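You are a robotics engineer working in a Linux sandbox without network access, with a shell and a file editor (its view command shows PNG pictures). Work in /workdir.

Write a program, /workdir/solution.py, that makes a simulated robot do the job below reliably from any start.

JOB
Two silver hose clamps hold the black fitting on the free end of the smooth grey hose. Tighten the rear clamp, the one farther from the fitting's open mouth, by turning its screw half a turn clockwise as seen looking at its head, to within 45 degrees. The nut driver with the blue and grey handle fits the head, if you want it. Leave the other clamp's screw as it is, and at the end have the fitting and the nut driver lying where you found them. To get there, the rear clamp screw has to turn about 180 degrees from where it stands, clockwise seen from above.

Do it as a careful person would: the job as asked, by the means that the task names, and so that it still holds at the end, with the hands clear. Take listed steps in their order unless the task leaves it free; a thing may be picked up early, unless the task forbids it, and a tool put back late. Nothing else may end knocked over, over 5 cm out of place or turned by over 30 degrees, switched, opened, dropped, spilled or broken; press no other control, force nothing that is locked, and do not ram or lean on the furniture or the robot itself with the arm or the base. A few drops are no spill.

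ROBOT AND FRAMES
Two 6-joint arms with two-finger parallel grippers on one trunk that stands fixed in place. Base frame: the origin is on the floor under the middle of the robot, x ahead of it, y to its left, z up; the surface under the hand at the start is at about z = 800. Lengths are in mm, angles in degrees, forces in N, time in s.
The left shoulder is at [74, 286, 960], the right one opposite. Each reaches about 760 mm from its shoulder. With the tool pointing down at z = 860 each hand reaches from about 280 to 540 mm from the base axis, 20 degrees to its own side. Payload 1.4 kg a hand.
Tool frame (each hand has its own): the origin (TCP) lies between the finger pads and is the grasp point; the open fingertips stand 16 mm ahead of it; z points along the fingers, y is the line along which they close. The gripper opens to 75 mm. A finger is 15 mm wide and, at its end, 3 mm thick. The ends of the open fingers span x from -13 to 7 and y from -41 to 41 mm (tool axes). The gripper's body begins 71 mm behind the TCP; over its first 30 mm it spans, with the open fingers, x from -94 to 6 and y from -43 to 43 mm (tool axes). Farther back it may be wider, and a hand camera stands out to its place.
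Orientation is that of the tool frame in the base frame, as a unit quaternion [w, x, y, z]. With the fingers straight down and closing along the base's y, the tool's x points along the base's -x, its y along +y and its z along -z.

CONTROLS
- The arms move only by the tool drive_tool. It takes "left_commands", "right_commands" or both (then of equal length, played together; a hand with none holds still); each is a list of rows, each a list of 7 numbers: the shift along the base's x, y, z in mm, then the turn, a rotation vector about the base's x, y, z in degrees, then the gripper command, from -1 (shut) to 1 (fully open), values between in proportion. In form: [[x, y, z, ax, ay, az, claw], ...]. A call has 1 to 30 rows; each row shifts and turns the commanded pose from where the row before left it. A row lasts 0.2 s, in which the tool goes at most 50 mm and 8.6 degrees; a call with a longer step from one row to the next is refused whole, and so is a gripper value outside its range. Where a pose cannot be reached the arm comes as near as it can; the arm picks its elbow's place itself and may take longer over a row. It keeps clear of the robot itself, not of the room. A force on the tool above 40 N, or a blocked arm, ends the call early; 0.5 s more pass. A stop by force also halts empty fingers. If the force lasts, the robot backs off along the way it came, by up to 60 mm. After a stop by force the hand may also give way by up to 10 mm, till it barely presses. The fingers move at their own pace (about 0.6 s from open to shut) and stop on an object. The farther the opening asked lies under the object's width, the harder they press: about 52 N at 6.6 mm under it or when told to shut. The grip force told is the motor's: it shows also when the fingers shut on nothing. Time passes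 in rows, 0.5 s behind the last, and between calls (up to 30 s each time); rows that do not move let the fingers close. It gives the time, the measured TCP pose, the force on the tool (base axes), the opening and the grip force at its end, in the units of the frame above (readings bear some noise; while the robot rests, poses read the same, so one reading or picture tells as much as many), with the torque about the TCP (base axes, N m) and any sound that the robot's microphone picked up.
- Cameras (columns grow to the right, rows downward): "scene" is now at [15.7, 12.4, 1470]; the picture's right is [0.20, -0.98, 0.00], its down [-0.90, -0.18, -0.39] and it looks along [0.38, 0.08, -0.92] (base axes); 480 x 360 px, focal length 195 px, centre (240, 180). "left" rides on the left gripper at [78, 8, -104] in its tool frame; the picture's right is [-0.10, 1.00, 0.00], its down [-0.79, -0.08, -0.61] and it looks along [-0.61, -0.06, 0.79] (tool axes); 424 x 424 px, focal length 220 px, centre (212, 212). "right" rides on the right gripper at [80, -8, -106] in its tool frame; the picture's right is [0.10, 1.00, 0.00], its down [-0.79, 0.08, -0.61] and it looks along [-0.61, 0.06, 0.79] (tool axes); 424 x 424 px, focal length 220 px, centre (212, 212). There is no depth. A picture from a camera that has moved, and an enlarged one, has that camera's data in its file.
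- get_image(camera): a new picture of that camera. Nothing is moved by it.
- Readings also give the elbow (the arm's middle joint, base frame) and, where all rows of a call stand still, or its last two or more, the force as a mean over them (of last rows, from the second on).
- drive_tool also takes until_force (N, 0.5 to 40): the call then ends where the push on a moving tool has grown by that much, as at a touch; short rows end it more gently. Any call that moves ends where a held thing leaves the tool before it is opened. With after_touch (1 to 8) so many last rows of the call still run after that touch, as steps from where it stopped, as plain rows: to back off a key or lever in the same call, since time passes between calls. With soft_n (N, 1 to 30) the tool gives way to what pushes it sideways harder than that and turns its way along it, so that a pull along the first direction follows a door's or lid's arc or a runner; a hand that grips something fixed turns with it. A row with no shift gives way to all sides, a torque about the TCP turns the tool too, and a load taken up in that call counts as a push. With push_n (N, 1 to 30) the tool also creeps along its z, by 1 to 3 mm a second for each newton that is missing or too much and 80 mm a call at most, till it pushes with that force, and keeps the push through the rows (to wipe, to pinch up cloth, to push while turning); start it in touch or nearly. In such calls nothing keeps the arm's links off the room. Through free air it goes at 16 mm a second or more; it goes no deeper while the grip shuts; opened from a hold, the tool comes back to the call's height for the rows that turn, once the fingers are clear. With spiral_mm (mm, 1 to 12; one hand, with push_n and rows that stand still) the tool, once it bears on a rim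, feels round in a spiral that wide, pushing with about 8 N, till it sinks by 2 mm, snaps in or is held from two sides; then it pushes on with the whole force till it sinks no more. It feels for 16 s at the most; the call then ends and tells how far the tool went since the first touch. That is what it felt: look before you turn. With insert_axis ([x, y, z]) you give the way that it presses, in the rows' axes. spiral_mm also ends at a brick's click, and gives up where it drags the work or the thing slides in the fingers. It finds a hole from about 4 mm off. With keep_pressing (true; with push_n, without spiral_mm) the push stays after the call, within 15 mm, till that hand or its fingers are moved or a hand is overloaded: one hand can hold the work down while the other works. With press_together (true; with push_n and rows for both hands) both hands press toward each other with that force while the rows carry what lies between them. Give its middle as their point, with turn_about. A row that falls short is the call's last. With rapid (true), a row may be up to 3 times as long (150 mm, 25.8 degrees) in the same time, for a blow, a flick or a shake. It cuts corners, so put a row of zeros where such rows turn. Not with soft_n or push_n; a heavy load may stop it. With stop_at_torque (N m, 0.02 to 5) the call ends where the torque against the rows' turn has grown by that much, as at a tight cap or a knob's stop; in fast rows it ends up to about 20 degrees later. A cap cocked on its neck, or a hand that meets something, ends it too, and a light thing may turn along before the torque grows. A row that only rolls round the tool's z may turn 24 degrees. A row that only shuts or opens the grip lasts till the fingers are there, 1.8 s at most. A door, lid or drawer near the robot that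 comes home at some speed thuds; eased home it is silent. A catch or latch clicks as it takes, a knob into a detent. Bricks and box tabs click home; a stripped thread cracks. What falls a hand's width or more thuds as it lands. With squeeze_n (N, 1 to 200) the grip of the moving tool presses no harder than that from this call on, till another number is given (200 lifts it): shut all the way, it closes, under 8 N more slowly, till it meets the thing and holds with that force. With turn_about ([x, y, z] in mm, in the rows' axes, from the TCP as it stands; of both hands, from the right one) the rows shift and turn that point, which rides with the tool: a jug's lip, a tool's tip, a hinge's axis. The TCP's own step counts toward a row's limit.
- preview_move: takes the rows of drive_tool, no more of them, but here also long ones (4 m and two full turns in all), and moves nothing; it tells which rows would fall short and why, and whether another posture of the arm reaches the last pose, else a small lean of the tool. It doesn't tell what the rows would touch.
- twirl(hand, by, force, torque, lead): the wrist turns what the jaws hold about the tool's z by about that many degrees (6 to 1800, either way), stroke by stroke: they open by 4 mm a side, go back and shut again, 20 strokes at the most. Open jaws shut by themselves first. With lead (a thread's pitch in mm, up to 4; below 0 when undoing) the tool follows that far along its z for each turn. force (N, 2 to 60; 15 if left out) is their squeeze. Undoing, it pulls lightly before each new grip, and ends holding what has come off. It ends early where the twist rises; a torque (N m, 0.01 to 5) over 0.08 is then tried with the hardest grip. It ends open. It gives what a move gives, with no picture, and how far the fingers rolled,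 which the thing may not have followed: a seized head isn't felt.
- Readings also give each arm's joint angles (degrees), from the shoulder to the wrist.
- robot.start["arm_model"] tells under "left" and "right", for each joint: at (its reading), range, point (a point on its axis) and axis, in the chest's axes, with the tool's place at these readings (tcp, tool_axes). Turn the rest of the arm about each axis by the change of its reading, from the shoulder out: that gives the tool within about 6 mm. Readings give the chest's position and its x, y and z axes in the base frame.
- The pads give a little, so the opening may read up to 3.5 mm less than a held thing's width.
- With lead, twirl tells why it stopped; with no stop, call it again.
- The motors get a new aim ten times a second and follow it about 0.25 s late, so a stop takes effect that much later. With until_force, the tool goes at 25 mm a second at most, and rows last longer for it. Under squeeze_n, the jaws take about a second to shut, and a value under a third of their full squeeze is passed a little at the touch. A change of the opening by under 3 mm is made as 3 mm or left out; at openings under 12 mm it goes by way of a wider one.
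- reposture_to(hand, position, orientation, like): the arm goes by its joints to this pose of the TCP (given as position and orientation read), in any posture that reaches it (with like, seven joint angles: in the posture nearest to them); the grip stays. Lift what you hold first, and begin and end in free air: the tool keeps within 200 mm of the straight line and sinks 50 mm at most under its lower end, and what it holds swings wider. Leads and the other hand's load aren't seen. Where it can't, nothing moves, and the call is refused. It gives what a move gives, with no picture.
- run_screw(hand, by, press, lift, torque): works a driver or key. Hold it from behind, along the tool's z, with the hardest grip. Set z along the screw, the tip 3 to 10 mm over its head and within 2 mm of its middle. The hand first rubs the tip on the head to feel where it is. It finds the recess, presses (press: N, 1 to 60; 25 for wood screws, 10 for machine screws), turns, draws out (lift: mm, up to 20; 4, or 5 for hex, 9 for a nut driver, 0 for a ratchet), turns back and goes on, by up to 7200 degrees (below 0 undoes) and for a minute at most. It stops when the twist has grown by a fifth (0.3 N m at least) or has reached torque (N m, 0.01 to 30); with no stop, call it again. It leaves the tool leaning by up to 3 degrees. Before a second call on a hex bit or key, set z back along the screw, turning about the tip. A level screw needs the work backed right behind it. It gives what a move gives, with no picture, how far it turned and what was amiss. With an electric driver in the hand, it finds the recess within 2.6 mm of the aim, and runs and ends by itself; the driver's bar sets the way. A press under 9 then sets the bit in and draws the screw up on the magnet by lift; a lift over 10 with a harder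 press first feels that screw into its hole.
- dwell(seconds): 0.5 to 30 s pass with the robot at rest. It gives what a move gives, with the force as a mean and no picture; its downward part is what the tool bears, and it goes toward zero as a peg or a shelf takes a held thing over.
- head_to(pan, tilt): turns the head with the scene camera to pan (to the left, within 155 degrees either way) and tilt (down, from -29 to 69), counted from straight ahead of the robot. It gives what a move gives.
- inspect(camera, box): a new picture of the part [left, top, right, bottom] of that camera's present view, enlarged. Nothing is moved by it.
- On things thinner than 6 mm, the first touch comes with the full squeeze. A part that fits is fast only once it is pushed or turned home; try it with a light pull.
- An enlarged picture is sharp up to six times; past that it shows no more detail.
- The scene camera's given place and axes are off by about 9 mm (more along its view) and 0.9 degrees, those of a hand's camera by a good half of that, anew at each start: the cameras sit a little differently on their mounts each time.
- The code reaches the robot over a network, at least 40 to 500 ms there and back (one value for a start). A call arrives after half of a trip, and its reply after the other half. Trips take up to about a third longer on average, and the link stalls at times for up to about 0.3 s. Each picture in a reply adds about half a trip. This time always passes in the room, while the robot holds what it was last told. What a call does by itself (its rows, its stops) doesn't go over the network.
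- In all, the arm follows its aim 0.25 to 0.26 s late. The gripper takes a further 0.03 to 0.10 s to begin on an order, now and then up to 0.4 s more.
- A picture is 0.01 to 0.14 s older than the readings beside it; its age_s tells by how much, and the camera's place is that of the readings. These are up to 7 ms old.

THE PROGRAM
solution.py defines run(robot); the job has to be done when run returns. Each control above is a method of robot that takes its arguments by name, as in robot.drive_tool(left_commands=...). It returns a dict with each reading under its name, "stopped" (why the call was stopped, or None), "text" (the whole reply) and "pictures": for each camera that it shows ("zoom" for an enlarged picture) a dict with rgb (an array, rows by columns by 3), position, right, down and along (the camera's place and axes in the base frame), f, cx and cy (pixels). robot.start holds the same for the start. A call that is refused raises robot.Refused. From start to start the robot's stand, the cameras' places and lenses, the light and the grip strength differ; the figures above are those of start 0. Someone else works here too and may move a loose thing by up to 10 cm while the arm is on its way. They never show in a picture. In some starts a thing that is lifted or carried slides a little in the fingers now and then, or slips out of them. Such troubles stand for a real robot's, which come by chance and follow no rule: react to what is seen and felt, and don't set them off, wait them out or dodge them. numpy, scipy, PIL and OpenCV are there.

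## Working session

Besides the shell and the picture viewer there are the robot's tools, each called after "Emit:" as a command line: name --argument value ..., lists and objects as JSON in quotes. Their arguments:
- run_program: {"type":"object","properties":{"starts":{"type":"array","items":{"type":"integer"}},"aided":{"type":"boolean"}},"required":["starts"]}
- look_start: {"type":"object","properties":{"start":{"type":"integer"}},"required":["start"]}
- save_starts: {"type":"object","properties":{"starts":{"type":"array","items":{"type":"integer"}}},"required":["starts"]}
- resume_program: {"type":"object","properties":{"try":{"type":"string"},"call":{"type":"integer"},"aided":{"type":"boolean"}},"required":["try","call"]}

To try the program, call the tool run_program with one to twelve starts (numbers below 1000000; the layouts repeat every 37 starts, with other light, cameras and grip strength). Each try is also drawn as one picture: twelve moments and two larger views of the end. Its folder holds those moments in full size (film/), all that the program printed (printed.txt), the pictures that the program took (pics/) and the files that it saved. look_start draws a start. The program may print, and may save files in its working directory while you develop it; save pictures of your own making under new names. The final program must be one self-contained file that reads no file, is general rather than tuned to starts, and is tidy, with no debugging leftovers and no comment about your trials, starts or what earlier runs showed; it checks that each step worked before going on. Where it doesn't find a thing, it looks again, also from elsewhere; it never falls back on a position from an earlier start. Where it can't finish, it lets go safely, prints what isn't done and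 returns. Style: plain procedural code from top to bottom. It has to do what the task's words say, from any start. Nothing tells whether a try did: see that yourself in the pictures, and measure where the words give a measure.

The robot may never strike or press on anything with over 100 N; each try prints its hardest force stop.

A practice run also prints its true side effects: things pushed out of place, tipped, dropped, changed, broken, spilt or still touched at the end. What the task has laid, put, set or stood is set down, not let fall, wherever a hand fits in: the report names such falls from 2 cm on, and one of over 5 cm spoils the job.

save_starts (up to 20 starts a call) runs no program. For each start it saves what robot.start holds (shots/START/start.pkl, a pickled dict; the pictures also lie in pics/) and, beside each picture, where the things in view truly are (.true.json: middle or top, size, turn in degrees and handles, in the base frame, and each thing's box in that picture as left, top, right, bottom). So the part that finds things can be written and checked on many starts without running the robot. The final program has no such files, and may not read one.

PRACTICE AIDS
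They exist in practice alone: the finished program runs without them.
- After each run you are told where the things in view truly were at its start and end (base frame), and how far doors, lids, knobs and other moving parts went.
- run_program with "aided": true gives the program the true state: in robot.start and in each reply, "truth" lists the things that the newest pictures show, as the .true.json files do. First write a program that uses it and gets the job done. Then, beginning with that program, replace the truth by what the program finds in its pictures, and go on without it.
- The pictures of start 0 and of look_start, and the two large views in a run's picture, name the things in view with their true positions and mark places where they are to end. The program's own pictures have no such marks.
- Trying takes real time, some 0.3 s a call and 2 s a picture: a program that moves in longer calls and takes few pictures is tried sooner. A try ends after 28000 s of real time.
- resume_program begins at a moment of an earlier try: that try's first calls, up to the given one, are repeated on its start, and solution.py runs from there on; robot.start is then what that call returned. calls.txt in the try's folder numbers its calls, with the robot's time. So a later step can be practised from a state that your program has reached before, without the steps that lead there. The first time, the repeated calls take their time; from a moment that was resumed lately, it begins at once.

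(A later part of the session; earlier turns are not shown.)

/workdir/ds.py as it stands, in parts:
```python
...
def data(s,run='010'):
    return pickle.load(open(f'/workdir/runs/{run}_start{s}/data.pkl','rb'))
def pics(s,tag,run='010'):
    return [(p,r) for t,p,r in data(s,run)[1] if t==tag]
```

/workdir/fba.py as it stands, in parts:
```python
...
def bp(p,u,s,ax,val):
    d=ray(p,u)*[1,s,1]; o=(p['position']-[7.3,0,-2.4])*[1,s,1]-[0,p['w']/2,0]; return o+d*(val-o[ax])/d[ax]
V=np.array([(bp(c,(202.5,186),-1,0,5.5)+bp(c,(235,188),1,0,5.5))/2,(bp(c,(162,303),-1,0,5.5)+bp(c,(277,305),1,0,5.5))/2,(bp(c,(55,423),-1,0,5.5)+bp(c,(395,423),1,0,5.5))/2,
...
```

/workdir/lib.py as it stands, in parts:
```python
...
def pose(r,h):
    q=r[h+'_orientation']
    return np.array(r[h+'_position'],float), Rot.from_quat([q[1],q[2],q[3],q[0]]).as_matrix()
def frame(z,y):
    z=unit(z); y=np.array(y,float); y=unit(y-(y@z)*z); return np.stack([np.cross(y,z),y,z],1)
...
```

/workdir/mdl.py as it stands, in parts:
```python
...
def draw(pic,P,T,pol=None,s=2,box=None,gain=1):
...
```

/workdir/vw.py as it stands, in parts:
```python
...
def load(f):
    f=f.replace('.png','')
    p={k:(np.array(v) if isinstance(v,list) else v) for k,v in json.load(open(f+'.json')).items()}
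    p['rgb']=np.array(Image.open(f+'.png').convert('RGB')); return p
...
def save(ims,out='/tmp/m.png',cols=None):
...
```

View /tmp/m.png

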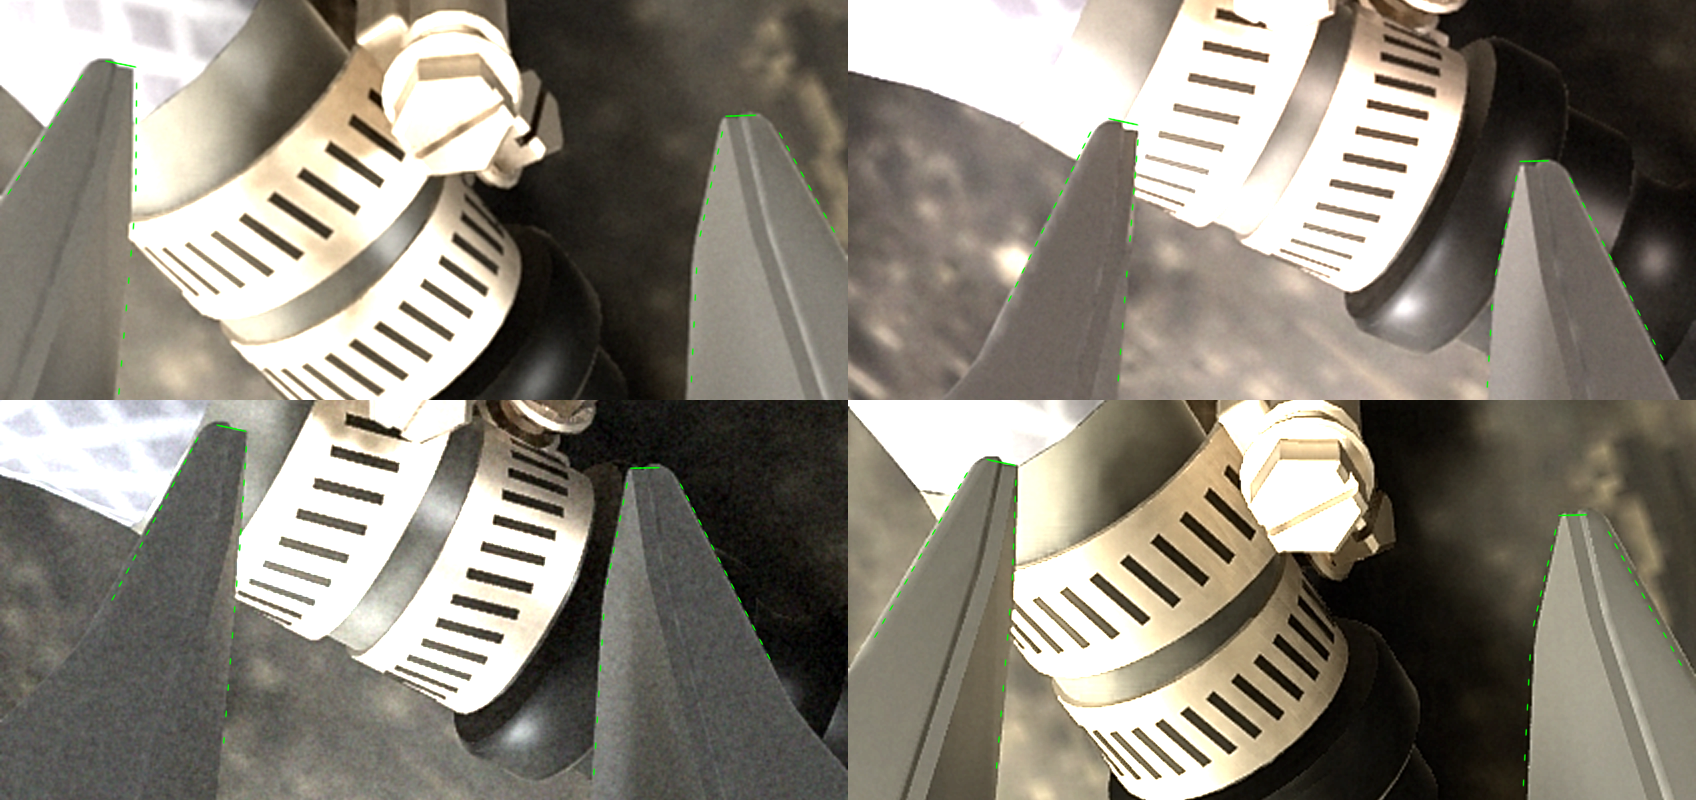

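```bash
cd /workdir && cat > see.py <<'E'
"""Turn the rear hose clamp's screw half a turn clockwise with the right hand's fingers.

Lengths are in mm, angles in degrees. The clamp frame has its origin on top of the rear
screw's head, z into the screw, y toward the fitting's mouth and x away from the hose.
"""
import cv2
import numpy as np
from scipy.optimize import least_squares
from scipy.spatial.transform import Rotation

# The two bands: radius, centre, angle of one slot and angle from slot to slot.
BANDS = ((13.7, (-17.3, 0.0, 15.45), -0.4, 12.17), (12.05, (-19.0, 15.6, 15.65), -4.2, 12.15))
BAND_WIDTH = 11.4
HEAD_HEIGHT = 4.9
# Outline of a finger's end in the tool frame, y counted outward from its pad: from, to, samples.
FINGER_EDGES = (((7.15, 3.13, 13.6), (7.35, 6.64, -7.4), 14), ((6.0, 0, 15.4), (-3.2, 0, 15.4), 7),
                ((-4.25, 0, 15.0), (-12.7, 0, 4.9), 7), ((6.4, 0.2, 15.95), (6.6, 2.1, 16.05), 10))
FINGER_HULL = np.array([(x, y, z) for x, thick, z in ((7, 3, 16), (-4, 3, 16), (8, 9, -14), (10, 16, -34),
                                                      (-35, 12, -20)) for y in (0, thick)], float)


# ---------------------------------------------------------------- geometry

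def unit(v):
    v = np.asarray(v, float)
    return v / np.linalg.norm(v, axis=-1, keepdims=True)


def turn(x=0.0, y=0.0, z=0.0):
    return Rotation.from_rotvec([x, y, z], degrees=True).as_matrix()


def wrap(angle, period):
    return (angle + period / 2) % period - period / 2


def ring(radius, angle, z=0.0):
    a = np.radians(angle)
    return np.stack([radius * np.cos(a), radius * np.sin(a), z + 0 * a], -1)


def grid(spans, steps):
    axes = [np.arange(-span, span + 1e-6, step) for span, step in zip(spans, steps)]
    return np.stack(np.meshgrid(*axes, indexing='ij'), -1).reshape(-1, len(axes))


def project(pic, points):
    d = points - pic['position']
    scale = pic['f'] / (d @ pic['along'])
    return np.stack([pic['cx'] + scale * (d @ pic['right']), pic['cy'] + scale * (d @ pic['down'])], -1)


def view_axes(pic, point):
    """Rows: across the picture, down the picture and along the line of sight to the point."""
    ray = unit(point - pic['position'])
    across = unit(np.cross(pic['down'], ray))
    return np.array([across, np.cross(ray, across), ray])


def pixels_per_mm(pic, point):
    return pic['f'] / ((point - pic['position']) @ pic['along'])


# ---------------------------------------------------------------- pictures

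def brightness(pic, blur):
    return cv2.GaussianBlur(np.sqrt(pic['rgb'].astype(np.float32).mean(2) + 4), (0, 0), blur)


def gradient(pic, blur):
    grey = brightness(pic, blur)
    return np.dstack([cv2.Sobel(grey, cv2.CV_32F, 1, 0, scale=1 / 8), cv2.Sobel(grey, cv2.CV_32F, 0, 1, scale=1 / 8)])


def sample(image, uv):
    """Values of the image at a two-dimensional array of places."""
    uv = (uv - 0.5).astype(np.float32)
    return np.concatenate([cv2.remap(image, uv[i:i + 30000], None, cv2.INTER_LINEAR) for i in range(0, len(uv), 30000)])


def project_edges(pic, points, tangents):
    """Places and normals, in the picture, of short pieces of edge."""
    uv = project(pic, points)
    d = unit(project(pic, points + 0.1 * tangents) - uv)
    return uv, np.stack([-d[:, 1], d[:, 0]], 1)


# ---------------------------------------------------------------- shapes

def pieces(a, b, normal, sign):
    """Edge pieces from a to b. Columns: middle, tangent, surface normal, sign of the contrast (0: either)."""
    return np.c_[(a + b) / 2, unit(b - a), np.broadcast_to(normal, a.shape), np.full(len(a), sign)]


def band_edges():
    """The rims and the slots of both bands."""
    out = []
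    for radius, centre, first, pitch in BANDS:
        def normal(angle):
            return -ring(1, angle)[:, [1, 2, 0]]

        def on_band(angle, y):
            return centre + radius * normal(angle) + (0, y, 0)

        def on_slot(along, across):
            return on_band(slots + np.degrees((0.46 * across - 0.72 * along) / radius), 2.85 * along)

        rim = np.arange(-70, 100, 5.0)
        slots = first + pitch * np.arange(-5, 8)
        for s in (-1, 1):
            out.append(pieces(on_band(rim - s, s * BAND_WIDTH / 2), on_band(rim + s, s * BAND_WIDTH / 2), normal(rim), 1))
            out.append(pieces(on_slot(s, 0.3 * s), on_slot(s, -0.3 * s), normal(slots), 1))
            for f in (-0.5, 0.5):
                out.append(pieces(on_slot(f - 0.1 * s, s), on_slot(f + 0.1 * s, s), normal(slots), 1))
    return np.vstack(out)


def head_edges(spin):
    """The hexagon and its flange, with the head's slot at the angle spin."""
    up = np.array([0, 0, -1.0])
    corners = spin + 30 + 60 * np.arange(6.0)
    sides = ring(1, corners + 30)
    around = np.arange(0, 360, 10.0)
    out = [pieces(ring(5.06, around - 1, HEAD_HEIGHT), ring(5.06, around + 1, HEAD_HEIGHT), ring(0.8, around) + 0.6 * up, 0)]
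    for radius, z, normal in ((4.07, 0, up), (4.62, 0.92, unit(sides + up)), (4.62, HEAD_HEIGHT, sides)):
        a, b = ring(radius, corners, z), ring(radius, corners + 60, z)
        out += [pieces(a + (b - a) * (f - 0.01), a + (b - a) * (f + 0.01), normal, 0) for f in (0.15, 0.3, 0.7, 0.85)]
    out += [pieces(ring(4.62, corners, z), ring(4.62, corners, z + 0.1), ring(1, corners), 0) for z in (1.8, 2.8, 3.8)]
    return np.vstack(out)


def clamp_shades():
    """Places on and round the fitting with how bright they are: grey hose, silver bands, black mouth."""
    profile = ((-23, 12, 0.5), (-17, 12, 0.5), (-9, 12, 0.25), (-4, 13.5, 1), (0, 13.5, 0.8), (4, 13.5, 1),
               (7.8, 12, 0.2), (11.5, 12.5, 1), (15.5, 12.5, 0.8), (19.5, 12.5, 1), (25, 16, 0), (30, 16, 0),
               (36, 13, 0), (44, 12, 0), (52, 12, 0))
    out = [(-18 - r * np.sin(a), y, 15.5 - r * np.cos(a), shade)
           for y, r, shade in profile for a in np.radians([-40, -20, 0, 20, 40])]
    out += [(x, y, z, 1) for x in (-2, 2) for y in (-2, 2) for z in (0, 3)]
    out += [(x, y, 10, 0.15) for x in (-40, -46) for y in (-4, 4, 12, 20)]
    out += [(x, y, 2, 0.15) for x, y in ((0, -10), (6, -8), (12, 0), (12, 8), (-1, 8), (14, -6))]
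    out = np.array(out)
    return out[:, :3], unit(out[:, 3] - out[:, 3].mean())


# ---------------------------------------------------------------- finding the clamp

def match_shades(pic, places, turns):
    """For each place the best correlation with the fitting's pattern of shades, and its turn."""
    points, shades = clamp_shades()
    grey = brightness(pic, max(0.7, 1.2 * pixels_per_mm(pic, places.mean(0))))
    scores = []
    for R in turns:
        seen = sample(grey, project(pic, places[:, None] + points @ R.T))
        seen -= seen.mean(1, keepdims=True)
        scores.append(seen @ shades / np.sqrt((seen ** 2).sum(1) + 0.5 * len(shades)))
    return np.max(scores, 0), np.array(turns)[np.argmax(scores, 0)]


def facing(pic, R, t, edges, behind_head=False):
    """The edges that face the camera."""
    points = edges[:, :3]
    sight = unit((pic['position'] - t) @ R - points)
    keep = (sight * edges[:, 6:9]).sum(1) > 0.3
    for z in (0.5, 2.5, 4.5, 7, 10, 14, 18) if behind_head else ():
        way = (z - points[:, 2]) / sight[:, 2]
        keep &= (way < 0) | (np.linalg.norm(points[:, :2] + way[:, None] * sight[:, :2], axis=1) > 5.8)
    return edges[keep]


def in_view(pic, R, t, edges):
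    """The edges that lie inside the picture and beside the fingers."""
    return edges[sample(pic['free'], project(pic, edges[:, :3] @ R.T + t)[None])[0] > 0.99]


def edge_shifts(pic, R, t, span):
    """The likeliest places and spins (modulo 60) of a clamp turned by R, within span of t across the view."""
    scale = pixels_per_mm(pic, t)
    step = max(1, round(0.3 * scale))
    reach = int(span * scale / step) * step
    pad = reach + 2
    grad = gradient(pic, 1.0)
    grad /= np.sqrt((grad ** 2).sum(2, keepdims=True) + 0.15 ** 2)
    slack = cv2.getStructuringElement(cv2.MORPH_ELLIPSE, (2 * step + 1, 2 * step + 1))
    maps = [cv2.dilate(np.clip(grad @ d, 0, 1) ** 4, slack) for d in ring(1, 15.0 * np.arange(24))[:, :2].astype(np.float32)]
    maps = np.pad(np.where(pic['free'] > 0, maps, 0.3), ((0, 0), (2 * pad, 2 * pad), (2 * pad, 2 * pad)), constant_values=0.3)
    either = np.maximum(maps[:12], maps[12:])

    def votes(edges, place):
        uv, normal = project_edges(pic, edges[:, :3] @ R.T + place, edges[:, 3:6] @ R.T)
        uv = np.clip(uv, -pad, np.array(pic['free'].shape[::-1]) + pad).astype(int) + 2 * pad
        bins = np.round(np.degrees(np.arctan2(normal[:, 1], normal[:, 0])) / 15).astype(int)
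        return np.mean([(maps[k % 24] if sign else either[k % 12])[v - reach:v + reach + 1:step, u - reach:u + reach + 1:step]
                        for (u, v), k, sign in zip(uv, bins, edges[:, 9])], 0)

    axes = view_axes(pic, t)
    spins = np.arange(0, 60, 10.0)
    found = []
    for depth in (-0.6 * span, 0, 0.6 * span):
        place = t + depth * axes[2]
        heads = np.array([votes(facing(pic, R, place, head_edges(spin)), place) for spin in spins])
        score = heads.max(0) + votes(facing(pic, R, place, band_edges(), True), place)
        for v, u in np.argwhere(score == cv2.dilate(score, np.ones((7, 7)))):
            shift = (np.array([u, v]) * step - reach) / pixels_per_mm(pic, place)
            found.append((score[v, u], place + shift[0] * pic['right'] + shift[1] * pic['down'], spins[heads[:, v, u].argmax()]))
    return [f[1:] for f in sorted(found, key=lambda f: -f[0])[:4]]


def nearest_edges(pic, grad, points, tangents, signs, reach):
    """For each piece of edge: its normal, the nearest edge in the picture, how far off and how strong that is."""
    uv, normal = project_edges(pic, points, tangents)
    steps = np.arange(-reach, reach + 0.01, 0.5)
    lines = uv[:, None] + steps[:, None] * normal[:, None]
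    along = (normal[:, ::-1] * (1, -1))[:, None]
    slope = np.mean([(sample(grad, lines + a * along) * normal[:, None]).sum(2) for a in (-1.5, 0, 1.5)], 0)
    slope = np.where(signs[:, None] == 0, np.abs(slope), slope)
    before, here, after = slope[:, :-2], slope[:, 1:-1], slope[:, 2:]
    peaks = np.where((here >= before) & (here > after), np.clip(here, 0, None), 0)
    best = np.arange(len(uv)), np.argmax(peaks * np.exp(-(steps[1:-1] / reach) ** 2), 1)
    bend = np.minimum(before[best] - 2 * here[best] + after[best], -1e-6)
    off = steps[1:-1][best[1]] + 0.25 * np.clip((before[best] - after[best]) / bend, -1, 1)
    return normal, uv + off[:, None] * normal, off, peaks[best]


def fit_edges(pic, R, t, spin):
    """Pull the clamp's model on to the picture's edges. Gives the share of edges met, pose and spin."""
    grad = gradient(pic, 1.0)
    for reach in (7, 5, 4, 3, 2, 2):
        bands = in_view(pic, R, t, facing(pic, R, t, band_edges(), True))
        head = in_view(pic, R, t, facing(pic, R, t, head_edges(spin)))
        if len(bands) < 50 or len(head) < 25:
            return 0.0, R, t, spin
        edges = np.vstack([bands, head])
        normal, goal, off, strength = nearest_edges(pic, grad, edges[:, :3] @ R.T + t, edges[:, 3:6] @ R.T, edges[:, 9], reach)
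        weight = np.sqrt(np.clip(strength / 0.3, 0, 1))

        def misses(x):
            points = np.vstack([bands[:, :3], head[:, :3] @ turn(z=10 * x[6]).T]) @ (R @ turn(*3 * x[:3])).T + t + x[3:6]
            return np.r_[weight * ((project(pic, points) - goal) * normal).sum(1), 0.1 * x]

        x = least_squares(misses, np.zeros(7), loss='cauchy', f_scale=reach / 3, max_nfev=8).x
        R, t, spin = R @ turn(*3 * x[:3]), t + x[3:6], spin + 10 * x[6]
    met = (np.abs(off) < 1) & (weight > 0.4)
    return 0.6 * met[:len(bands)].mean() + 0.4 * met[len(bands):].mean(), R, t, spin


def slot_angle(pic, R, t, spin):
    """Which of the hexagon's three directions the slot runs in, and how much that one stands out."""
    grey = brightness(pic, 0.8)
    along, across = np.arange(-3.2, 3.21, 0.1), np.arange(-0.9, 0.91, 0.1)
    along = along[np.abs(along) > 1.4]
    evidence = []
    for angle in spin + np.array([0, 60, 120]):
        points = ring(along[:, None], angle) + ring(across[None], angle + 90)
        slope = np.diff(sample(grey, project(pic, points @ R.T + t)), axis=1)
        evidence.append(min(np.abs(np.median(half, 0)).sum() for half in np.split(slope, 2)))
    first, second = np.sort(evidence)[:0:-1]
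    return wrap(spin + 60 * np.argmax(evidence), 180), first / (second + 0.1)


def mask_fingers(pic, p, R, width):
    """Mark in the picture what fingers at the pose p, R leave free."""
    free = np.zeros(pic['rgb'].shape[:2], np.float32)
    free[4:-4, 4:-4] = 1
    for side in (-1, 1):
        corners = project(pic, (FINGER_HULL + (0, width / 2, 0)) * (1, side, 1) @ R.T + p)
        cv2.fillConvexPoly(free, cv2.convexHull(corners.astype(np.int32)), 0)
    pic['free'] = cv2.erode(free, np.ones((7, 7)))


def track_clamp(pic, R, t, span):
    return max((fit_edges(pic, R, *guess) for guess in edge_shifts(pic, R, t, span)), key=lambda fit: fit[0])
E
cat > t3.py <<'E'
from see import *; from ds import *; from vw import *; from lib import pose; import mdl,time,sys
np.set_printoptions(precision=1,suppress=True,linewidth=200)
L,X=pickle.load(open('fing.pkl','rb'))
poses=pickle.load(open('poses.pkl','rb'))
def overlay(p,R,t,spin,s=2):
    E=np.vstack([in_view(p,R,t,facing(p,R,t,band_edges(),True)),in_view(p,R,t,facing(p,R,t,head_edges(spin))),pieces(ring(np.arange(-3,3.),spin),ring(np.arange(-2,4.),spin),[0,0,-1],0)])
    q=dict(p); q['rgb']=(p['rgb']*(.6+.4*p['free'][...,None])).astype(np.uint8)
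    return mdl.draw(q,E[:,:3]@R.T+t,E[:,3:6]@R.T,s=s)
if __name__=='__main__':
  for s in range(12):
    o={tag:(R,t) for ss,tag,R,t,q in poses if ss==s}
    if 'near0' not in o: continue
    R0,t0=o['near0']; out=[]
    for tag in ('high3','near0','near-60','near-30','near30','near60'):
        p,r=pics(s,tag)[0]; P,Rt=pose(r,'right'); mask_fingers(p,P+Rt@X[s][:3],Rt,r['right_width'])
        if tag=='near0' or tag=='high3': R0,t0=o[tag]; t0=p['position']+(t0-p['position'])*1.04
        t1=time.time(); q,R,t,spin=track_clamp(p,R0,t0,12); a,m=slot_angle(p,R,t,spin)
        out.append(f'{q:.2f} {a:5.1f} m{m:4.1f} {np.linalg.norm(t-t0):4.1f} {np.degrees(Rotation.from_matrix(R@R0.T).magnitude()):3.1f}')
        if q>.6: R0,t0=R,t
    print(s,' | '.join(out),'%.2f'%(time.time()-t1))
E
python3 t3.py
```

```text
Traceback (most recent call last):
  File "/workdir/t3.py", line 17, in <module>
    t1=time.time(); q,R,t,spin=track_clamp(p,R0,t0,12); a,m=slot_angle(p,R,t,spin)
                                                            ~~~~~~~~~~^^^^^^^^^^^^
  File "/workdir/see.py", line 254, in slot_angle
    points = ring(along[:, None], angle) + ring(across[None], angle + 90)
             ~~~~^^^^^^^^^^^^^^^^^^^^^^^
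  File "/workdir/see.py", line 39, in ring
    return np.stack([radius * np.cos(a), radius * np.sin(a), z + 0 * a], -1)
           ~~~~~~~~^^^^^^^^^^^^^^^^^^^^^^^^^^^^^^^^^^^^^^^^^^^^^^^^^^^^^^^^^
ValueError: all input arrays must have the same shape
```

```bash
cd /workdir && python3 - <<'E'
s=open('see.py').read()
s=s.replace("""    a = np.radians(angle)
    return np.stack([radius * np.cos(a), radius * np.sin(a), z + 0 * a], -1)""","""    a = np.radians(angle)
    return np.stack(np.broadcast_arrays(radius * np.cos(a), radius * np.sin(a), z), -1)""")
open('see.py','w').write(s)
E
python3 t3.py
```

```text
Traceback (most recent call last):
  File "/workdir/t3.py", line 17, in <module>
    t1=time.time(); q,R,t,spin=track_clamp(p,R0,t0,12); a,m=slot_angle(p,R,t,spin)
                                                            ~~~~~~~~~~^^^^^^^^^^^^
  File "/workdir/see.py", line 256, in slot_angle
    evidence.append(min(np.abs(np.median(half, 0)).sum() for half in np.split(slope, 2)))
                                                                     ~~~~~~~~^^^^^^^^^^
ValueError: array split does not result in an equal division
```

```bash
cd /workdir && python3 - <<'E'
s=open('see.py').read()
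s=s.replace("""    along, across = np.arange(-3.2, 3.21, 0.1), np.arange(-0.9, 0.91, 0.1)
    along = along[np.abs(along) > 1.4]
""","""    along, across = np.r_[-3.2:-1.4:18j, 1.4:3.2:18j], np.linspace(-0.9, 0.9, 19)
""")
open('see.py','w').write(s)
E
python3 t3.py
```

```text
0 0.89   2.8 m 6.1  1.2 0.3 | 0.86  -0.2 m 2.5  0.6 0.3 | 0.90   0.5 m20.3  4.7 0.7 | 0.93   0.4 m 5.5  2.5 0.5 | 0.94  -0.5 m30.9  4.2 0.7 | 0.89  -1.1 m17.1  1.4 0.3 0.21
1 0.86   3.7 m22.3  1.4 0.4 | 0.89   0.2 m 2.8  0.7 0.4 | 0.85   0.6 m21.8  9.5 0.5 | 0.93   0.8 m 9.4  6.1 0.6 | 0.94  -0.4 m15.9  8.8 0.4 | 0.90  -0.1 m 6.7  4.0 0.3 0.21
2 0.87   5.1 m 4.5  0.3 0.4 | 0.90  -0.3 m 3.9  0.6 0.3 | 0.87  -1.0 m20.1  5.1 0.7 | 0.92   0.0 m 6.1  0.6 0.6 | 0.95  -0.1 m29.5  4.8 1.2 | 0.91  -0.1 m10.3  1.9 0.3 0.21
3 0.85   2.7 m11.2  0.8 0.3 | 0.90  -1.3 m 5.8  0.7 0.4 | 0.88   0.7 m22.9  1.7 0.6 | 0.90   0.4 m 6.6  2.4 0.6 | 0.95  -0.3 m46.3  1.9 0.2 | 0.89  -0.8 m15.9  0.8 0.6 0.22
4 0.85   0.7 m 9.9  1.6 0.6 | 0.90  -0.5 m 5.4  0.6 0.3 | 0.89  -0.1 m 8.7  2.3 1.3 | 0.93   0.0 m 8.3  1.9 0.5 | 0.92  -0.2 m31.4  3.6 1.6 | 0.85  -1.5 m 3.2  1.0 0.1 0.24
5 0.83   1.5 m16.3  0.9 0.3 | 0.86   0.0 m 7.6  0.6 0.3 | 0.83   0.3 m13.1  4.0 0.6 | 0.91   0.3 m17.1  2.0 0.5 | 0.93   0.1 m16.9  4.8 0.5 | 0.85   0.0 m 4.1  3.3 0.1 0.22
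6 0.84   2.1 m14.2  1.0 0.2 | 0.89   0.3 m 4.3  0.6 0.2 | 0.84  -0.0 m16.5  6.9 0.9 | 0.91  -0.1 m 8.5  1.8 0.7 | 0.91  -0.4 m16.7  6.8 0.8 | 0.86  -0.6 m12.2  3.3 0.3 0.22
7 0.84   2.3 m 8.2  0.5 0.3 | 0.90  -0.4 m 3.0  0.6 0.4 | 0.86   1.2 m23.0  8.9 0.5 | 0.93  -0.0 m 7.8  2.1 0.5 | 0.95  -0.1 m24.2  9.5 1.3 | 0.90  -1.3 m14.4  4.1 0.5 0.24
8 0.88  -1.0 m 5.7  1.8 0.7 | 0.89  -1.2 m 7.6  0.6 0.4 | 0.91   0.2 m 1.9 11.4 1.2 | 0.89   0.3 m 7.7  7.7 0.5 | 0.89   0.5 m20.4 12.2 0.9 | 0.85  -1.1 m 8.3  6.3 0.2 0.23
```

```bash
cd /workdir && cat >> see.py <<'E'


def likely_clamps(pic, centre, spans, count):
    """The likeliest poses of the clamp, lying any way round with its screw up, in a level patch."""
    places = centre + np.pad(grid(spans, (3, 3)), ((0, 0), (0, 1)))
    uv = project(pic, places)
    places = places[((uv > 0) & (uv < pic['rgb'].shape[1::-1])).all(1)]
    scores, turns = match_shades(pic, places, [turn(z=yaw) @ turn(y=180) for yaw in range(0, 360, 15)])
    found = []
    for _ in range(count):
        k = scores.argmax()
        found.append(refine_shades(pic, turns[k], places[k]))
        scores[np.linalg.norm(places - places[k], axis=1) < 25] = -1
    return sorted(found, key=lambda f: -f[0])


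def refine_shades(pic, R, t):
    """The pose near R, t that suits the pattern of shades best, with its score."""
    for size in (2, 1):
        places = t + size * grid((2, 2, 6), (1, 1, 6)) @ view_axes(pic, t)
        scores, turns = match_shades(pic, places, [R @ turn(*size * a) for a in grid((6, 6, 4), (6, 6, 4))])
        R, t = turns[scores.argmax()], places[scores.argmax()]
    return scores.max(), R, t
E
cat > t4.py <<'E'
from t3 import *
from lib import frame
Rt=frame([0.1,-0.23,-0.97],[-0.08,1,-.24])
for s in range(12):
    t0=data(s)[0]
    for tag in ('scene3','scene6','high'):
        p,r=pics(s,tag)[0]
        t1=time.time(); F=likely_clamps(p,np.array([420,-160,838.]),(170,220),4)
        print(s,tag,' | '.join(f'{q:.2f} {np.linalg.norm(t-t0):3.0f}' for q,R,t in F),F[0][2]-t0,Rotation.from_matrix(Rt.T@F[0][1]).as_rotvec(degrees=True),'%.1fs'%(time.time()-t1))
E
python3 t4.py
```

```text
0 scene3 0.82  29 | 0.81 217 | 0.75 259 | 0.74 178 [ 24.7   4.7 -14.3] [-1.9  3.3 -2.2] 1.3s
0 scene6 0.81  29 | 0.77 137 | 0.74 136 | 0.74 141 [ 24.6   3.7 -14.2] [-7.8  9.4 -2.1] 0.7s
0 high 0.79  20 | 0.75 179 | 0.75 209 | 0.73 188 [ 10.3   6.4 -15.9] [-14.6  10.2  -3.5] 0.9s
1 scene3 0.86  18 | 0.76 243 | 0.72 274 | 0.69 171 [  5.1   3.5 -16.5] [-1.7  9.4  1.7] 1.3s
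1 scene6 0.85  17 | 0.81 230 | 0.79 143 | 0.76 195 [  5.    2.5 -16.4] [-1.9  3.3 -2.2] 0.8s
1 high 0.88  22 | 0.75 159 | 0.75 172 | 0.73  96 [ 15.1  -2.  -15.6] [-13.8  16.6  -0.4] 1.2s
2 scene3 0.91  22 | 0.78 258 | 0.74 176 | 0.72 240 [20.9  0.2  6.8] [-8.6 17.3  0. ] 1.3s
2 scene6 0.89  35 | 0.77 137 | 0.77 183 | 0.75 161 [ 31.7  -4.5 -14.3] [-7.6 10.5  0.2] 0.7s
2 high 0.89  17 | 0.75 187 | 0.74 185 | 0.73 198 [ -1.6   5.5 -15.8] [-14.4  16.1  -4.3] 1.1s
3 scene3 0.85  23 | 0.73 264 | 0.73 242 | 0.71 254 [  6.1 -16.8 -13.9] [-7.5 11.   0.7] 1.3s
3 scene6 0.82  23 | 0.76 167 | 0.76 132 | 0.76 140 [  6.1 -16.8 -13.9] [-7.6 10.5  0.2] 0.7s
3 high 0.85  17 | 0.74 177 | 0.74 169 | 0.71 104 [  4.7   1.  -16.6] [-1.2 -1.2 -2.1] 1.0s
4 scene3 0.89  25 | 0.73 191 | 0.73 268 | 0.72 198 [ 14.8 -12.8 -15.1] [-1.7  9.4  1.7] 1.3s
4 scene6 0.86  23 | 0.75 173 | 0.74 158 | 0.73 136 [ 13.  -13.6 -13.4] [-7.6 10.5  0.2] 0.8s
4 high 0.90  14 | 0.75 196 | 0.74 170 | 0.71 119 [-1.9 13.3 -3.6] [-6.5 14.8 -6.8] 1.0s
5 scene3 0.88  16 | 0.75 235 | 0.73 234 | 0.70 224 [ -5.9   0.5 -15. ] [-7.8 16.4 -1.2] 1.2s
5 scene6 0.85  16 | 0.76 149 | 0.75 109 | 0.75 101 [ -5.9   0.5 -15. ] [-8.  10.4 -0.4] 0.5s
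5 high 0.91  12 | 0.78 197 | 0.74 157 | 0.74 158 [ 5.5  9.6 -5.1] [-12.5  15.7  -7.3] 1.2s
6 scene3 0.91  22 | 0.73  33 | 0.73  49 | 0.73 196 [ 11.1 -16.5  -8.7] [-8.6 17.3  0. ] 1.3s
6 scene6 0.89  27 | 0.76 223 | 0.76 176 | 0.74 151 [ 14.1 -17.8 -13.7] [-8.6 17.3  0. ] 0.8s
6 high 0.91  19 | 0.73 215 | 0.73 179 | 0.72 125 [ -1.9   8.2 -16.5] [-12.8  16.2  -3.3] 1.1s
7 scene3 0.89  20 | 0.76 266 | 0.70 171 | 0.70 221 [  3.8  11.8 -15.9] [-6.2 16.4 -0.2] 1.3s
7 scene6 0.87  20 | 0.78 187 | 0.76 128 | 0.76 166 [  3.8  11.8 -15.9] [-6.2 16.4 -0.2] 0.6s
7 high 0.89  19 | 0.74 162 | 0.74 171 | 0.71 121 [ -9.3   1.1 -16.4] [-8.6 10.8 -3.8] 1.0s
8 scene3 0.86  25 | 0.80 214 | 0.76 281 | 0.74 201 [ 10.8 -16.8 -15.5] [-1.9  3.3 -2.2] 1.3s
8 scene6 0.84  24 | 0.75 166 | 0.74 144 | 0.72 144 [  9.4 -16.8 -14.4] [-1.9  3.3 -2.2] 0.8s
8 high 0.86  19 | 0.75 169 | 0.74 214 | 0.72 192 [ 11.2   4.5 -15. ] [-7.1  8.8 -6.7] 1.0s
9 scene3 0.87  31 | 0.77 348 | 0.73 208 | 0.70 159 [ 15.1  21.9 -15.9] [-1.7  9.4  1.7] 1.5s
9 scene6 0.85  31 | 0.80 136 | 0.77 154 | 0.75 191 [ 15.1  21.9 -15.9] [-1.7  9.4  1.7] 0.9s
9 high 0.73  57 | 0.71  55 | 0.69 110 | 0.69  72 [-20.7  51.9 -12.5] [-33.   -2.4 -36.9] 1.2s
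10 scene3 0.93  10 | 0.75  32 | 0.74 254 | 0.72 178 [-4.   8.9 -3.8] [-8.6 17.3  0. ] 1.3s
10 scene6 0.92  17 | 0.77 185 | 0.76 119 | 0.75 158 [  2.2   8.7 -14.3] [ 3.9 17.7  2.2] 0.6s
10 high 0.91  16 | 0.79 171 | 0.74 174 | 0.72 137 [  0.3 -11.1 -10.8] [-12.8  16.2  -3.3] 1.1s
11 scene3 0.87  31 | 0.76 241 | 0.74 233 | 0.74 239 [ 26.1   5.7 -15.1] [-7.8  9.4 -2.1] 1.2s
11 scene6 0.85  30 | 0.76 125 | 0.76 138 | 0.76 110 [ 25.7   6.8 -14.6] [-1.6 10.8  0.5] 0.5s
11 high 0.82  27 | 0.73 209 | 0.72 141 | 0.71 140 [  5.4  23.8 -12.5] [-2.1  2.4 -6.1] 1.3s
```

```bash
cd /workdir && cat > t5.py <<'E'
from t3 import *
ims=[]
for s in (0,8,9,2):
    t0=data(s)[0]; p,r=pics(s,'scene3')[0]
    F=likely_clamps(p,np.array([420,-160,838.]),(170,220),4)
    im=p['rgb'].copy()
    for q,R,t in F:
        a,b=project(p,np.array([t,t+40*R[:,1]])).astype(int); cv2.arrowedLine(im,tuple(a),tuple(b),(0,255,0),1)
    ims+=[im,pics(s,'scene6')[0][0]['rgb']]
save(ims[:6],cols=2)
E
python3 t5.py
```

```text
(no output)
```

View /tmp/m.png

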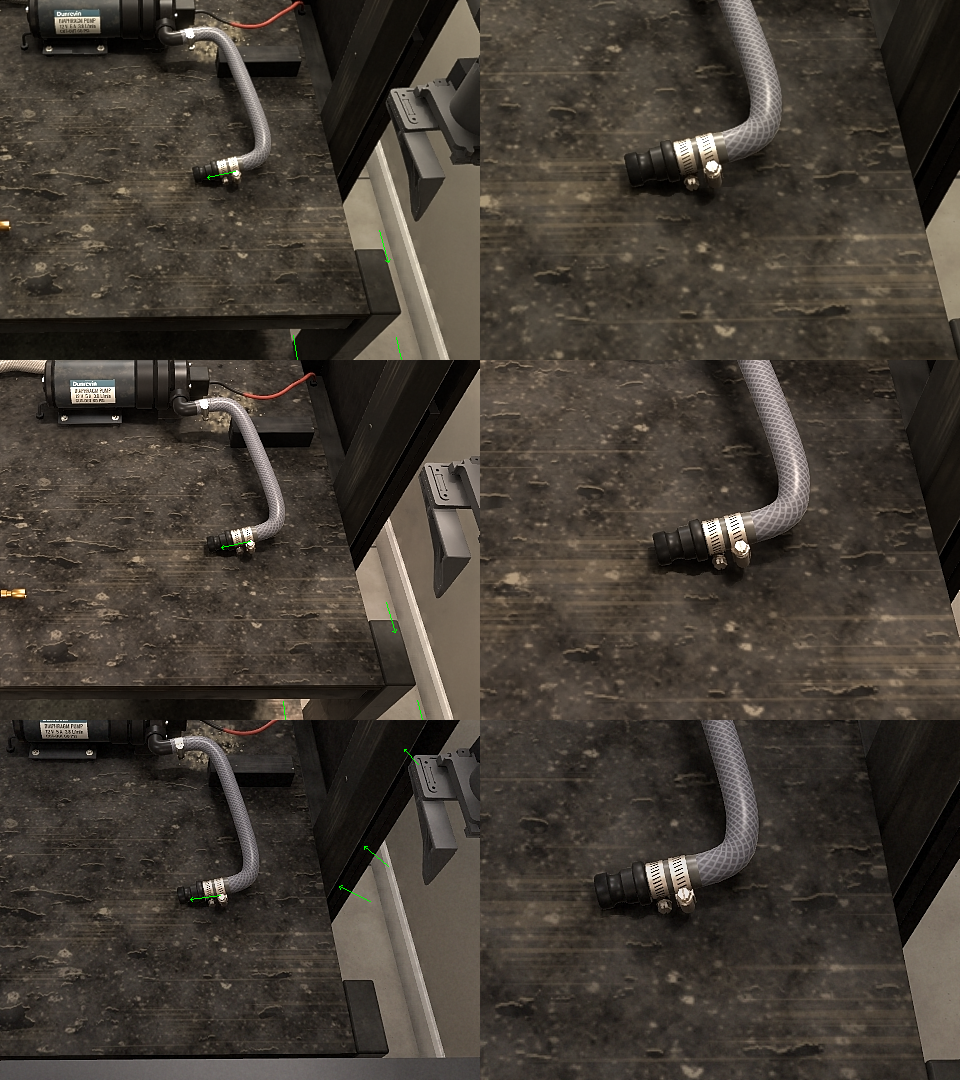

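```bash
cd /workdir && cat > t6.py <<'E'
from t3 import *
from lib import frame
Rt=frame([0.1,-0.23,-0.97],[-0.08,1,-.24])
xs,ys=np.meshgrid(np.arange(-60,30,1.),np.arange(-50,80,1.),indexing='ij')
r=np.interp(ys,[-50,-6,-5,5,6,21,23,32,36,80],[11.5,11.5,13.7,13.7,12,12,16,16,13,12])
zs=15.5-np.sqrt(np.clip(r*r-(xs+18)**2,0,None)); zs[np.hypot(xs,ys)<4.5]=0
G=np.stack([xs,ys,zs],-1); A={}
for s in range(12):
    t0=data(s)[0]
    for tag in ('scene6','high3'):
        p,rd=pics(s,tag)[0]
        if s in(9,11) and tag=='high3': continue
        p['free']=np.ones(p['rgb'].shape[:2],np.float32)
        C=t0+grid((40,40),(1,1))@view_axes(p,t0)[:2]
        sc,_=match_shades(p,C,[Rt]); t=C[sc.argmax()]
        q,R,t2,spin=track_clamp(p,Rt,t,5)
        print(s,tag,'%.2f'%q,t2-t0,np.linalg.norm(t2-t).round(1),Rotation.from_matrix(Rt.T@R).as_rotvec(degrees=True))
        if tag=='scene6': R,t2=Rt,t
        g=sample(brightness(p,1.),project(p,G@R.T+t2)); lo,hi=np.percentile(g[20:60,30:110],[5,95]); A.setdefault(tag,[]).append((g-lo)/(hi-lo))
ims=[cv2.resize(np.clip(np.mean(A[k],0)*230+10,0,255).astype(np.uint8),None,fx=6,fy=6,interpolation=cv2.INTER_NEAREST) for k in A]
save(ims)
np.set_printoptions(precision=2,suppress=True,linewidth=250)
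for k in A:
    M=np.mean(A[k],0); print(k,ys[0,10:125:4]); print(np.c_[xs[4::6,0],M[4::6,10:125:4]].round(1))
E
python3 t6.py
```

```text
0 scene6 0.78 [16.5  6.4 -5.9] 12.6 [ 1.1 -4.  -2.2]
0 high3 0.89 [ 2.9  6.3 -5.2] 6.6 [-0.9 -2.1  1. ]
1 scene6 0.79 [  1.8   3.1 -12.9] 11.7 [-0.1 -2.8 -1.3]
1 high3 0.86 [  9.6  -2.4 -11. ] 13.6 [ 1.4 -1.2  0.7]
2 scene6 0.83 [20.1 -0.5  2.8] 7.7 [-0.5 -4.9 -2.8]
2 high3 0.87 [-7.5  5.9 -5.4] 2.7 [-2.7  0.2 -0.1]
3 scene6 0.84 [ -7.2 -13.2   6.1] 7.1 [ 0.9 -0.8 -1.1]
3 high3 0.86 [-2.4 -0.  -0.8] 0.9 [-0.5  0.4 -2. ]
4 scene6 0.84 [  5.6 -10.8  -3.2] 7.7 [-1.1 -4.3 -2.8]
4 high3 0.85 [-6.2 11.9  0.4] 2.2 [-3.9  0.3 -3.8]
5 scene6 0.85 [ -4.6   0.4 -20.4] 15.9 [ 0.2 -1.5 -1.7]
5 high3 0.84 [-1.7  8.1  4. ] 4.3 [-0.7 -4.  -4.5]
6 scene6 0.86 [  8.  -15.4  -6.7] 12.7 [ 0.5 -3.2 -1.9]
6 high3 0.84 [-10.1   6.5  -0.3] 3.1 [-2.5 -0.3 -1.1]
7 scene6 0.81 [ -0.8  12.1 -10.9] 7.3 [-0.7 -2.6 -1.9]
7 high3 0.83 [-16.1   0.7   1. ] 6.5 [-0.5  2.3 -1.5]
8 scene6 0.83 [  2.4 -14.3  -5.8] 8.8 [-0.  -2.9 -2.1]
8 high3 0.66 [ 13.1   5.8 -24. ] 27.8 [-7.4 -5.7 -2.3]
9 scene6 0.85 [ 13.6  20.8 -16.7] 18.0 [-0.1 -2.7 -1.9]
10 scene6 0.85 [-8.5  9.9  0.9] 7.0 [-1.2 -3.7 -2.4]
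10 high3 0.80 [ -3.5 -11.6  -1.4] 2.5 [ 0.2  3.2 -5. ]
11 scene6 0.86 [17.3  7.5 -4.3] 11.4 [ 0.1 -3.9 -2.6]
scene6 [-40. -36. -32. -28. -24. -20. -16. -12.  -8.  -4.   0.   4.   8.  12.  16.  20.  24.  28.  32.  36.  40.  44.  48.  52.  56.  60.  64.  68.  72.]
[[-56.    0.6   0.1   0.    0.    0.1   0.2   0.2   0.3   0.3   0.4   0.5   0.3   0.3   0.3   0.4   0.4   0.4   0.5   0.5   0.4   0.5   0.4   0.4   0.4   0.4   0.3   0.4   0.5   0.4]
 [-50.    0.6   0.2   0.    0.1   0.2   0.2   0.3   0.3   0.3   0.3   0.3   0.3   0.3   0.3   0.3   0.4   0.4   0.4   0.4   0.4   0.5   0.4   0.5   0.5   0.5   0.5   0.4   0.4   0.4]
 [-44.    0.7   0.5   0.    0.1   0.2   0.2   0.3   0.3   0.3   0.3   0.3   0.3   0.3   0.4   0.4   0.4   0.4   0.4   0.4   0.4   0.4   0.4   0.4   0.4   0.4   0.5   0.4   0.4   0.4]
 [-38.    0.7   0.7   0.4   0.1   0.2   0.3   0.3   0.3   0.3   0.3   0.3   0.3   0.4   0.4   0.4   0.4   0.5   0.4   0.4   0.4   0.4   0.4   0.4   0.5   0.4   0.4   0.4   0.4   0.3]
 [-32.    0.7   0.7   0.8   0.8   0.8   0.7   0.6   0.5   0.6   0.9   0.7   0.8   0.5   0.7   0.5   0.6   0.4   0.4   0.4   0.4   0.4   0.4   0.4   0.4   0.4   0.4   0.4   0.4   0.4]
 [-26.    0.7   0.8   0.8   0.8   0.8   0.8   0.8   0.8   0.8   1.    0.8   0.9   0.7   1.    0.8   1.    0.3   0.3   0.4   0.4   0.4   0.4   0.3   0.4   0.4   0.4   0.4   0.4   0.4]
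 [-20.    0.6   0.7   0.7   0.7   0.8   0.8   0.8   0.8   0.8   1.1   0.9   1.1   0.8   1.1   0.8   1.1   0.4   0.4   0.5   0.5   0.2   0.5   0.2   0.2   0.2   0.4   0.4   0.4   0.4]
 [-14.    0.5   0.6   0.6   0.6   0.6   0.7   0.6   0.6   0.5   1.1   0.8   1.1   0.5   1.    0.8   1.    0.4   0.3   0.3   0.3   0.2   0.4   0.2   0.2   0.2   0.3   0.4   0.4   0.3]
 [ -8.    0.2   0.1   0.1   0.2   0.3   0.4   0.4   0.3   0.2   0.7   0.7   0.8   0.3   0.6   0.5   0.6   0.1   0.2   0.2   0.1  -0.    0.    0.1   0.1   0.1   0.2   0.3   0.4   0.4]
 [ -2.    0.3   0.2   0.1   0.1   0.1   0.1   0.1   0.2   0.1   0.6   1.1   0.6   0.1   0.3   0.5   0.1  -0.   -0.   -0.1  -0.1  -0.   -0.    0.    0.1   0.2   0.2   0.3   0.4   0.4]
 [  4.    0.2   0.2   0.1   0.1   0.2   0.2   0.1   0.1   0.1   0.3   0.9   0.2   0.    0.3   0.3   0.1   0.    0.    0.    0.1   0.2   0.3   0.3   0.3   0.3   0.3   0.3   0.3   0.3]
 [ 10.    0.3   0.3   0.3   0.2   0.3   0.3   0.3   0.2   0.2   0.2   0.1   0.   -0.    0.    0.1   0.2   0.2   0.3   0.3   0.3   0.4   0.3   0.3   0.4   0.3   0.3   0.3   0.3   0.3]
 [ 16.    0.3   0.3   0.3   0.3   0.3   0.2   0.2   0.2   0.2   0.3   0.2   0.1   0.1   0.1   0.2   0.3   0.3   0.3   0.3   0.3   0.3   0.4   0.4   0.4   0.4   0.4   0.4   0.3   0.3]
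 [ 22.    0.4   0.3   0.3   0.3   0.3   0.2   0.2   0.2   0.2   0.2   0.2   0.2   0.2   0.2   0.3   0.2   0.3   0.3   0.3   0.4   0.4   0.4   0.4   0.4   0.4   0.4   0.4   0.4   0.4]
 [ 28.    0.3   0.3   0.2   0.3   0.3   0.3   0.2   0.1   0.2   0.2   0.3   0.3   0.3   0.2   0.2   0.2   0.2   0.2   0.2   0.2   0.3   0.4   0.4   0.4   0.4   0.4   0.4   0.4   0.4]]
high3 [-40. -36. -32. -28. -24. -20. -16. -12.  -8.  -4.   0.   4.   8.  12.  16.  20.  24.  28.  32.  36.  40.  44.  48.  52.  56.  60.  64.  68.  72.]
[[-56.    0.6   0.1   0.1   0.2   0.3   0.3   0.4   0.4   0.5   0.3   0.4   0.4   0.5   0.4   0.5   0.5   0.5   0.5   0.5   0.5   0.5   0.5   0.4   0.4   0.4   0.5   0.3   0.2  -0. ]
 [-50.    0.6   0.1   0.2   0.3   0.3   0.4   0.4   0.4   0.4   0.4   0.4   0.3   0.4   0.4   0.4   0.5   0.4   0.5   0.5   0.5   0.5   0.5   0.5   0.4   0.4   0.4   0.2   0.1  -0. ]
 [-44.    0.7   0.5   0.2   0.3   0.3   0.3   0.4   0.3   0.4   0.3   0.3   0.4   0.4   0.4   0.4   0.4   0.4   0.4   0.4   0.4   0.4   0.4   0.4   0.4   0.4   0.4   0.2   0.2  -0. ]
 [-38.    0.7   0.6   0.2   0.3   0.3   0.4   0.4   0.3   0.3   0.3   0.4   0.4   0.4   0.4   0.4   0.4   0.4   0.4   0.4   0.4   0.4   0.4   0.4   0.4   0.4   0.4   0.1   0.1  -0. ]
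 [-32.    0.7   0.7   0.7   0.7   0.7   0.4   0.4   0.3   0.3   0.6   0.6   0.6   0.5   0.6   0.4   0.5   0.3   0.4   0.3   0.3   0.3   0.3   0.5   0.3   0.4   0.3   0.1   0.1   0. ]
 [-26.    0.7   0.7   0.7   0.7   0.7   0.8   0.7   0.7   0.7   1.    0.9   1.    0.6   1.1   0.7   1.    0.5   0.3   0.3   0.3   0.3   0.3   0.1   0.2   0.2   0.2   0.   -0.   -0.2]
 [-20.    0.6   0.7   0.7   0.6   0.7   0.7   0.7   0.7   0.6   1.1   0.6   1.1   0.6   1.    0.8   1.    0.4   0.3   0.3   0.3   0.3   0.4   0.1   0.2   0.1   0.1  -0.   -0.1  -0.2]
 [-14.    0.5   0.6   0.5   0.6   0.6   0.6   0.6   0.5   0.4   0.9   0.6   0.9   0.5   0.9   0.9   0.9   0.2   0.2   0.2   0.2   0.2   0.2   0.1   0.1   0.    0.1  -0.   -0.2  -0.2]
 [ -8.    0.1   0.1   0.2   0.3   0.4   0.4   0.4   0.3   0.2   0.6   0.7   1.    0.3   0.6   0.5   0.6   0.1   0.1   0.2   0.1  -0.   -0.    0.    0.    0.1   0.1  -0.   -0.1  -0.2]
 [ -2.    0.2   0.1   0.2   0.2   0.2   0.2   0.2   0.2   0.2   0.9   0.9   0.2   0.4   0.4   0.3   0.   -0.    0.    0.    0.1   0.1   0.2   0.2   0.2   0.3   0.2   0.   -0.   -0.2]
 [  4.    0.2   0.2   0.2   0.2   0.2   0.2   0.2   0.2   0.2   0.3   0.9  -0.    0.1   0.2   0.1   0.1   0.1   0.1   0.1   0.1   0.2   0.2   0.2   0.2   0.2   0.1  -0.1  -0.   -0.2]
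 [ 10.    0.3   0.3   0.2   0.3   0.3   0.2   0.2   0.2   0.1   0.1   0.    0.1   0.    0.1   0.1   0.1   0.2   0.2   0.1   0.2   0.2   0.2   0.2   0.2   0.2   0.   -0.   -0.   -0.2]
 [ 16.    0.3   0.3   0.3   0.2   0.2   0.2   0.2   0.1   0.1   0.1   0.1   0.1   0.1   0.2   0.1   0.2   0.1   0.1   0.2   0.2   0.2   0.2   0.2   0.2   0.2   0.1  -0.   -0.1  -0.2]
 [ 22.    0.3   0.2   0.2   0.2   0.2   0.2   0.1   0.1   0.1   0.2   0.1   0.2   0.2   0.1   0.1   0.2   0.2   0.2   0.1   0.1   0.2   0.3   0.4   0.3   0.2   0.1  -0.   -0.2  -0.2]
 [ 28.    0.3   0.3   0.3   0.2   0.2   0.1   0.1   0.1   0.2   0.2   0.2   0.1   0.1   0.1   0.1   0.1   0.1   0.1   0.1   0.2   0.3   0.3   0.4   0.3   0.2   0.1  -0.   -0.1  -0.2]]
```

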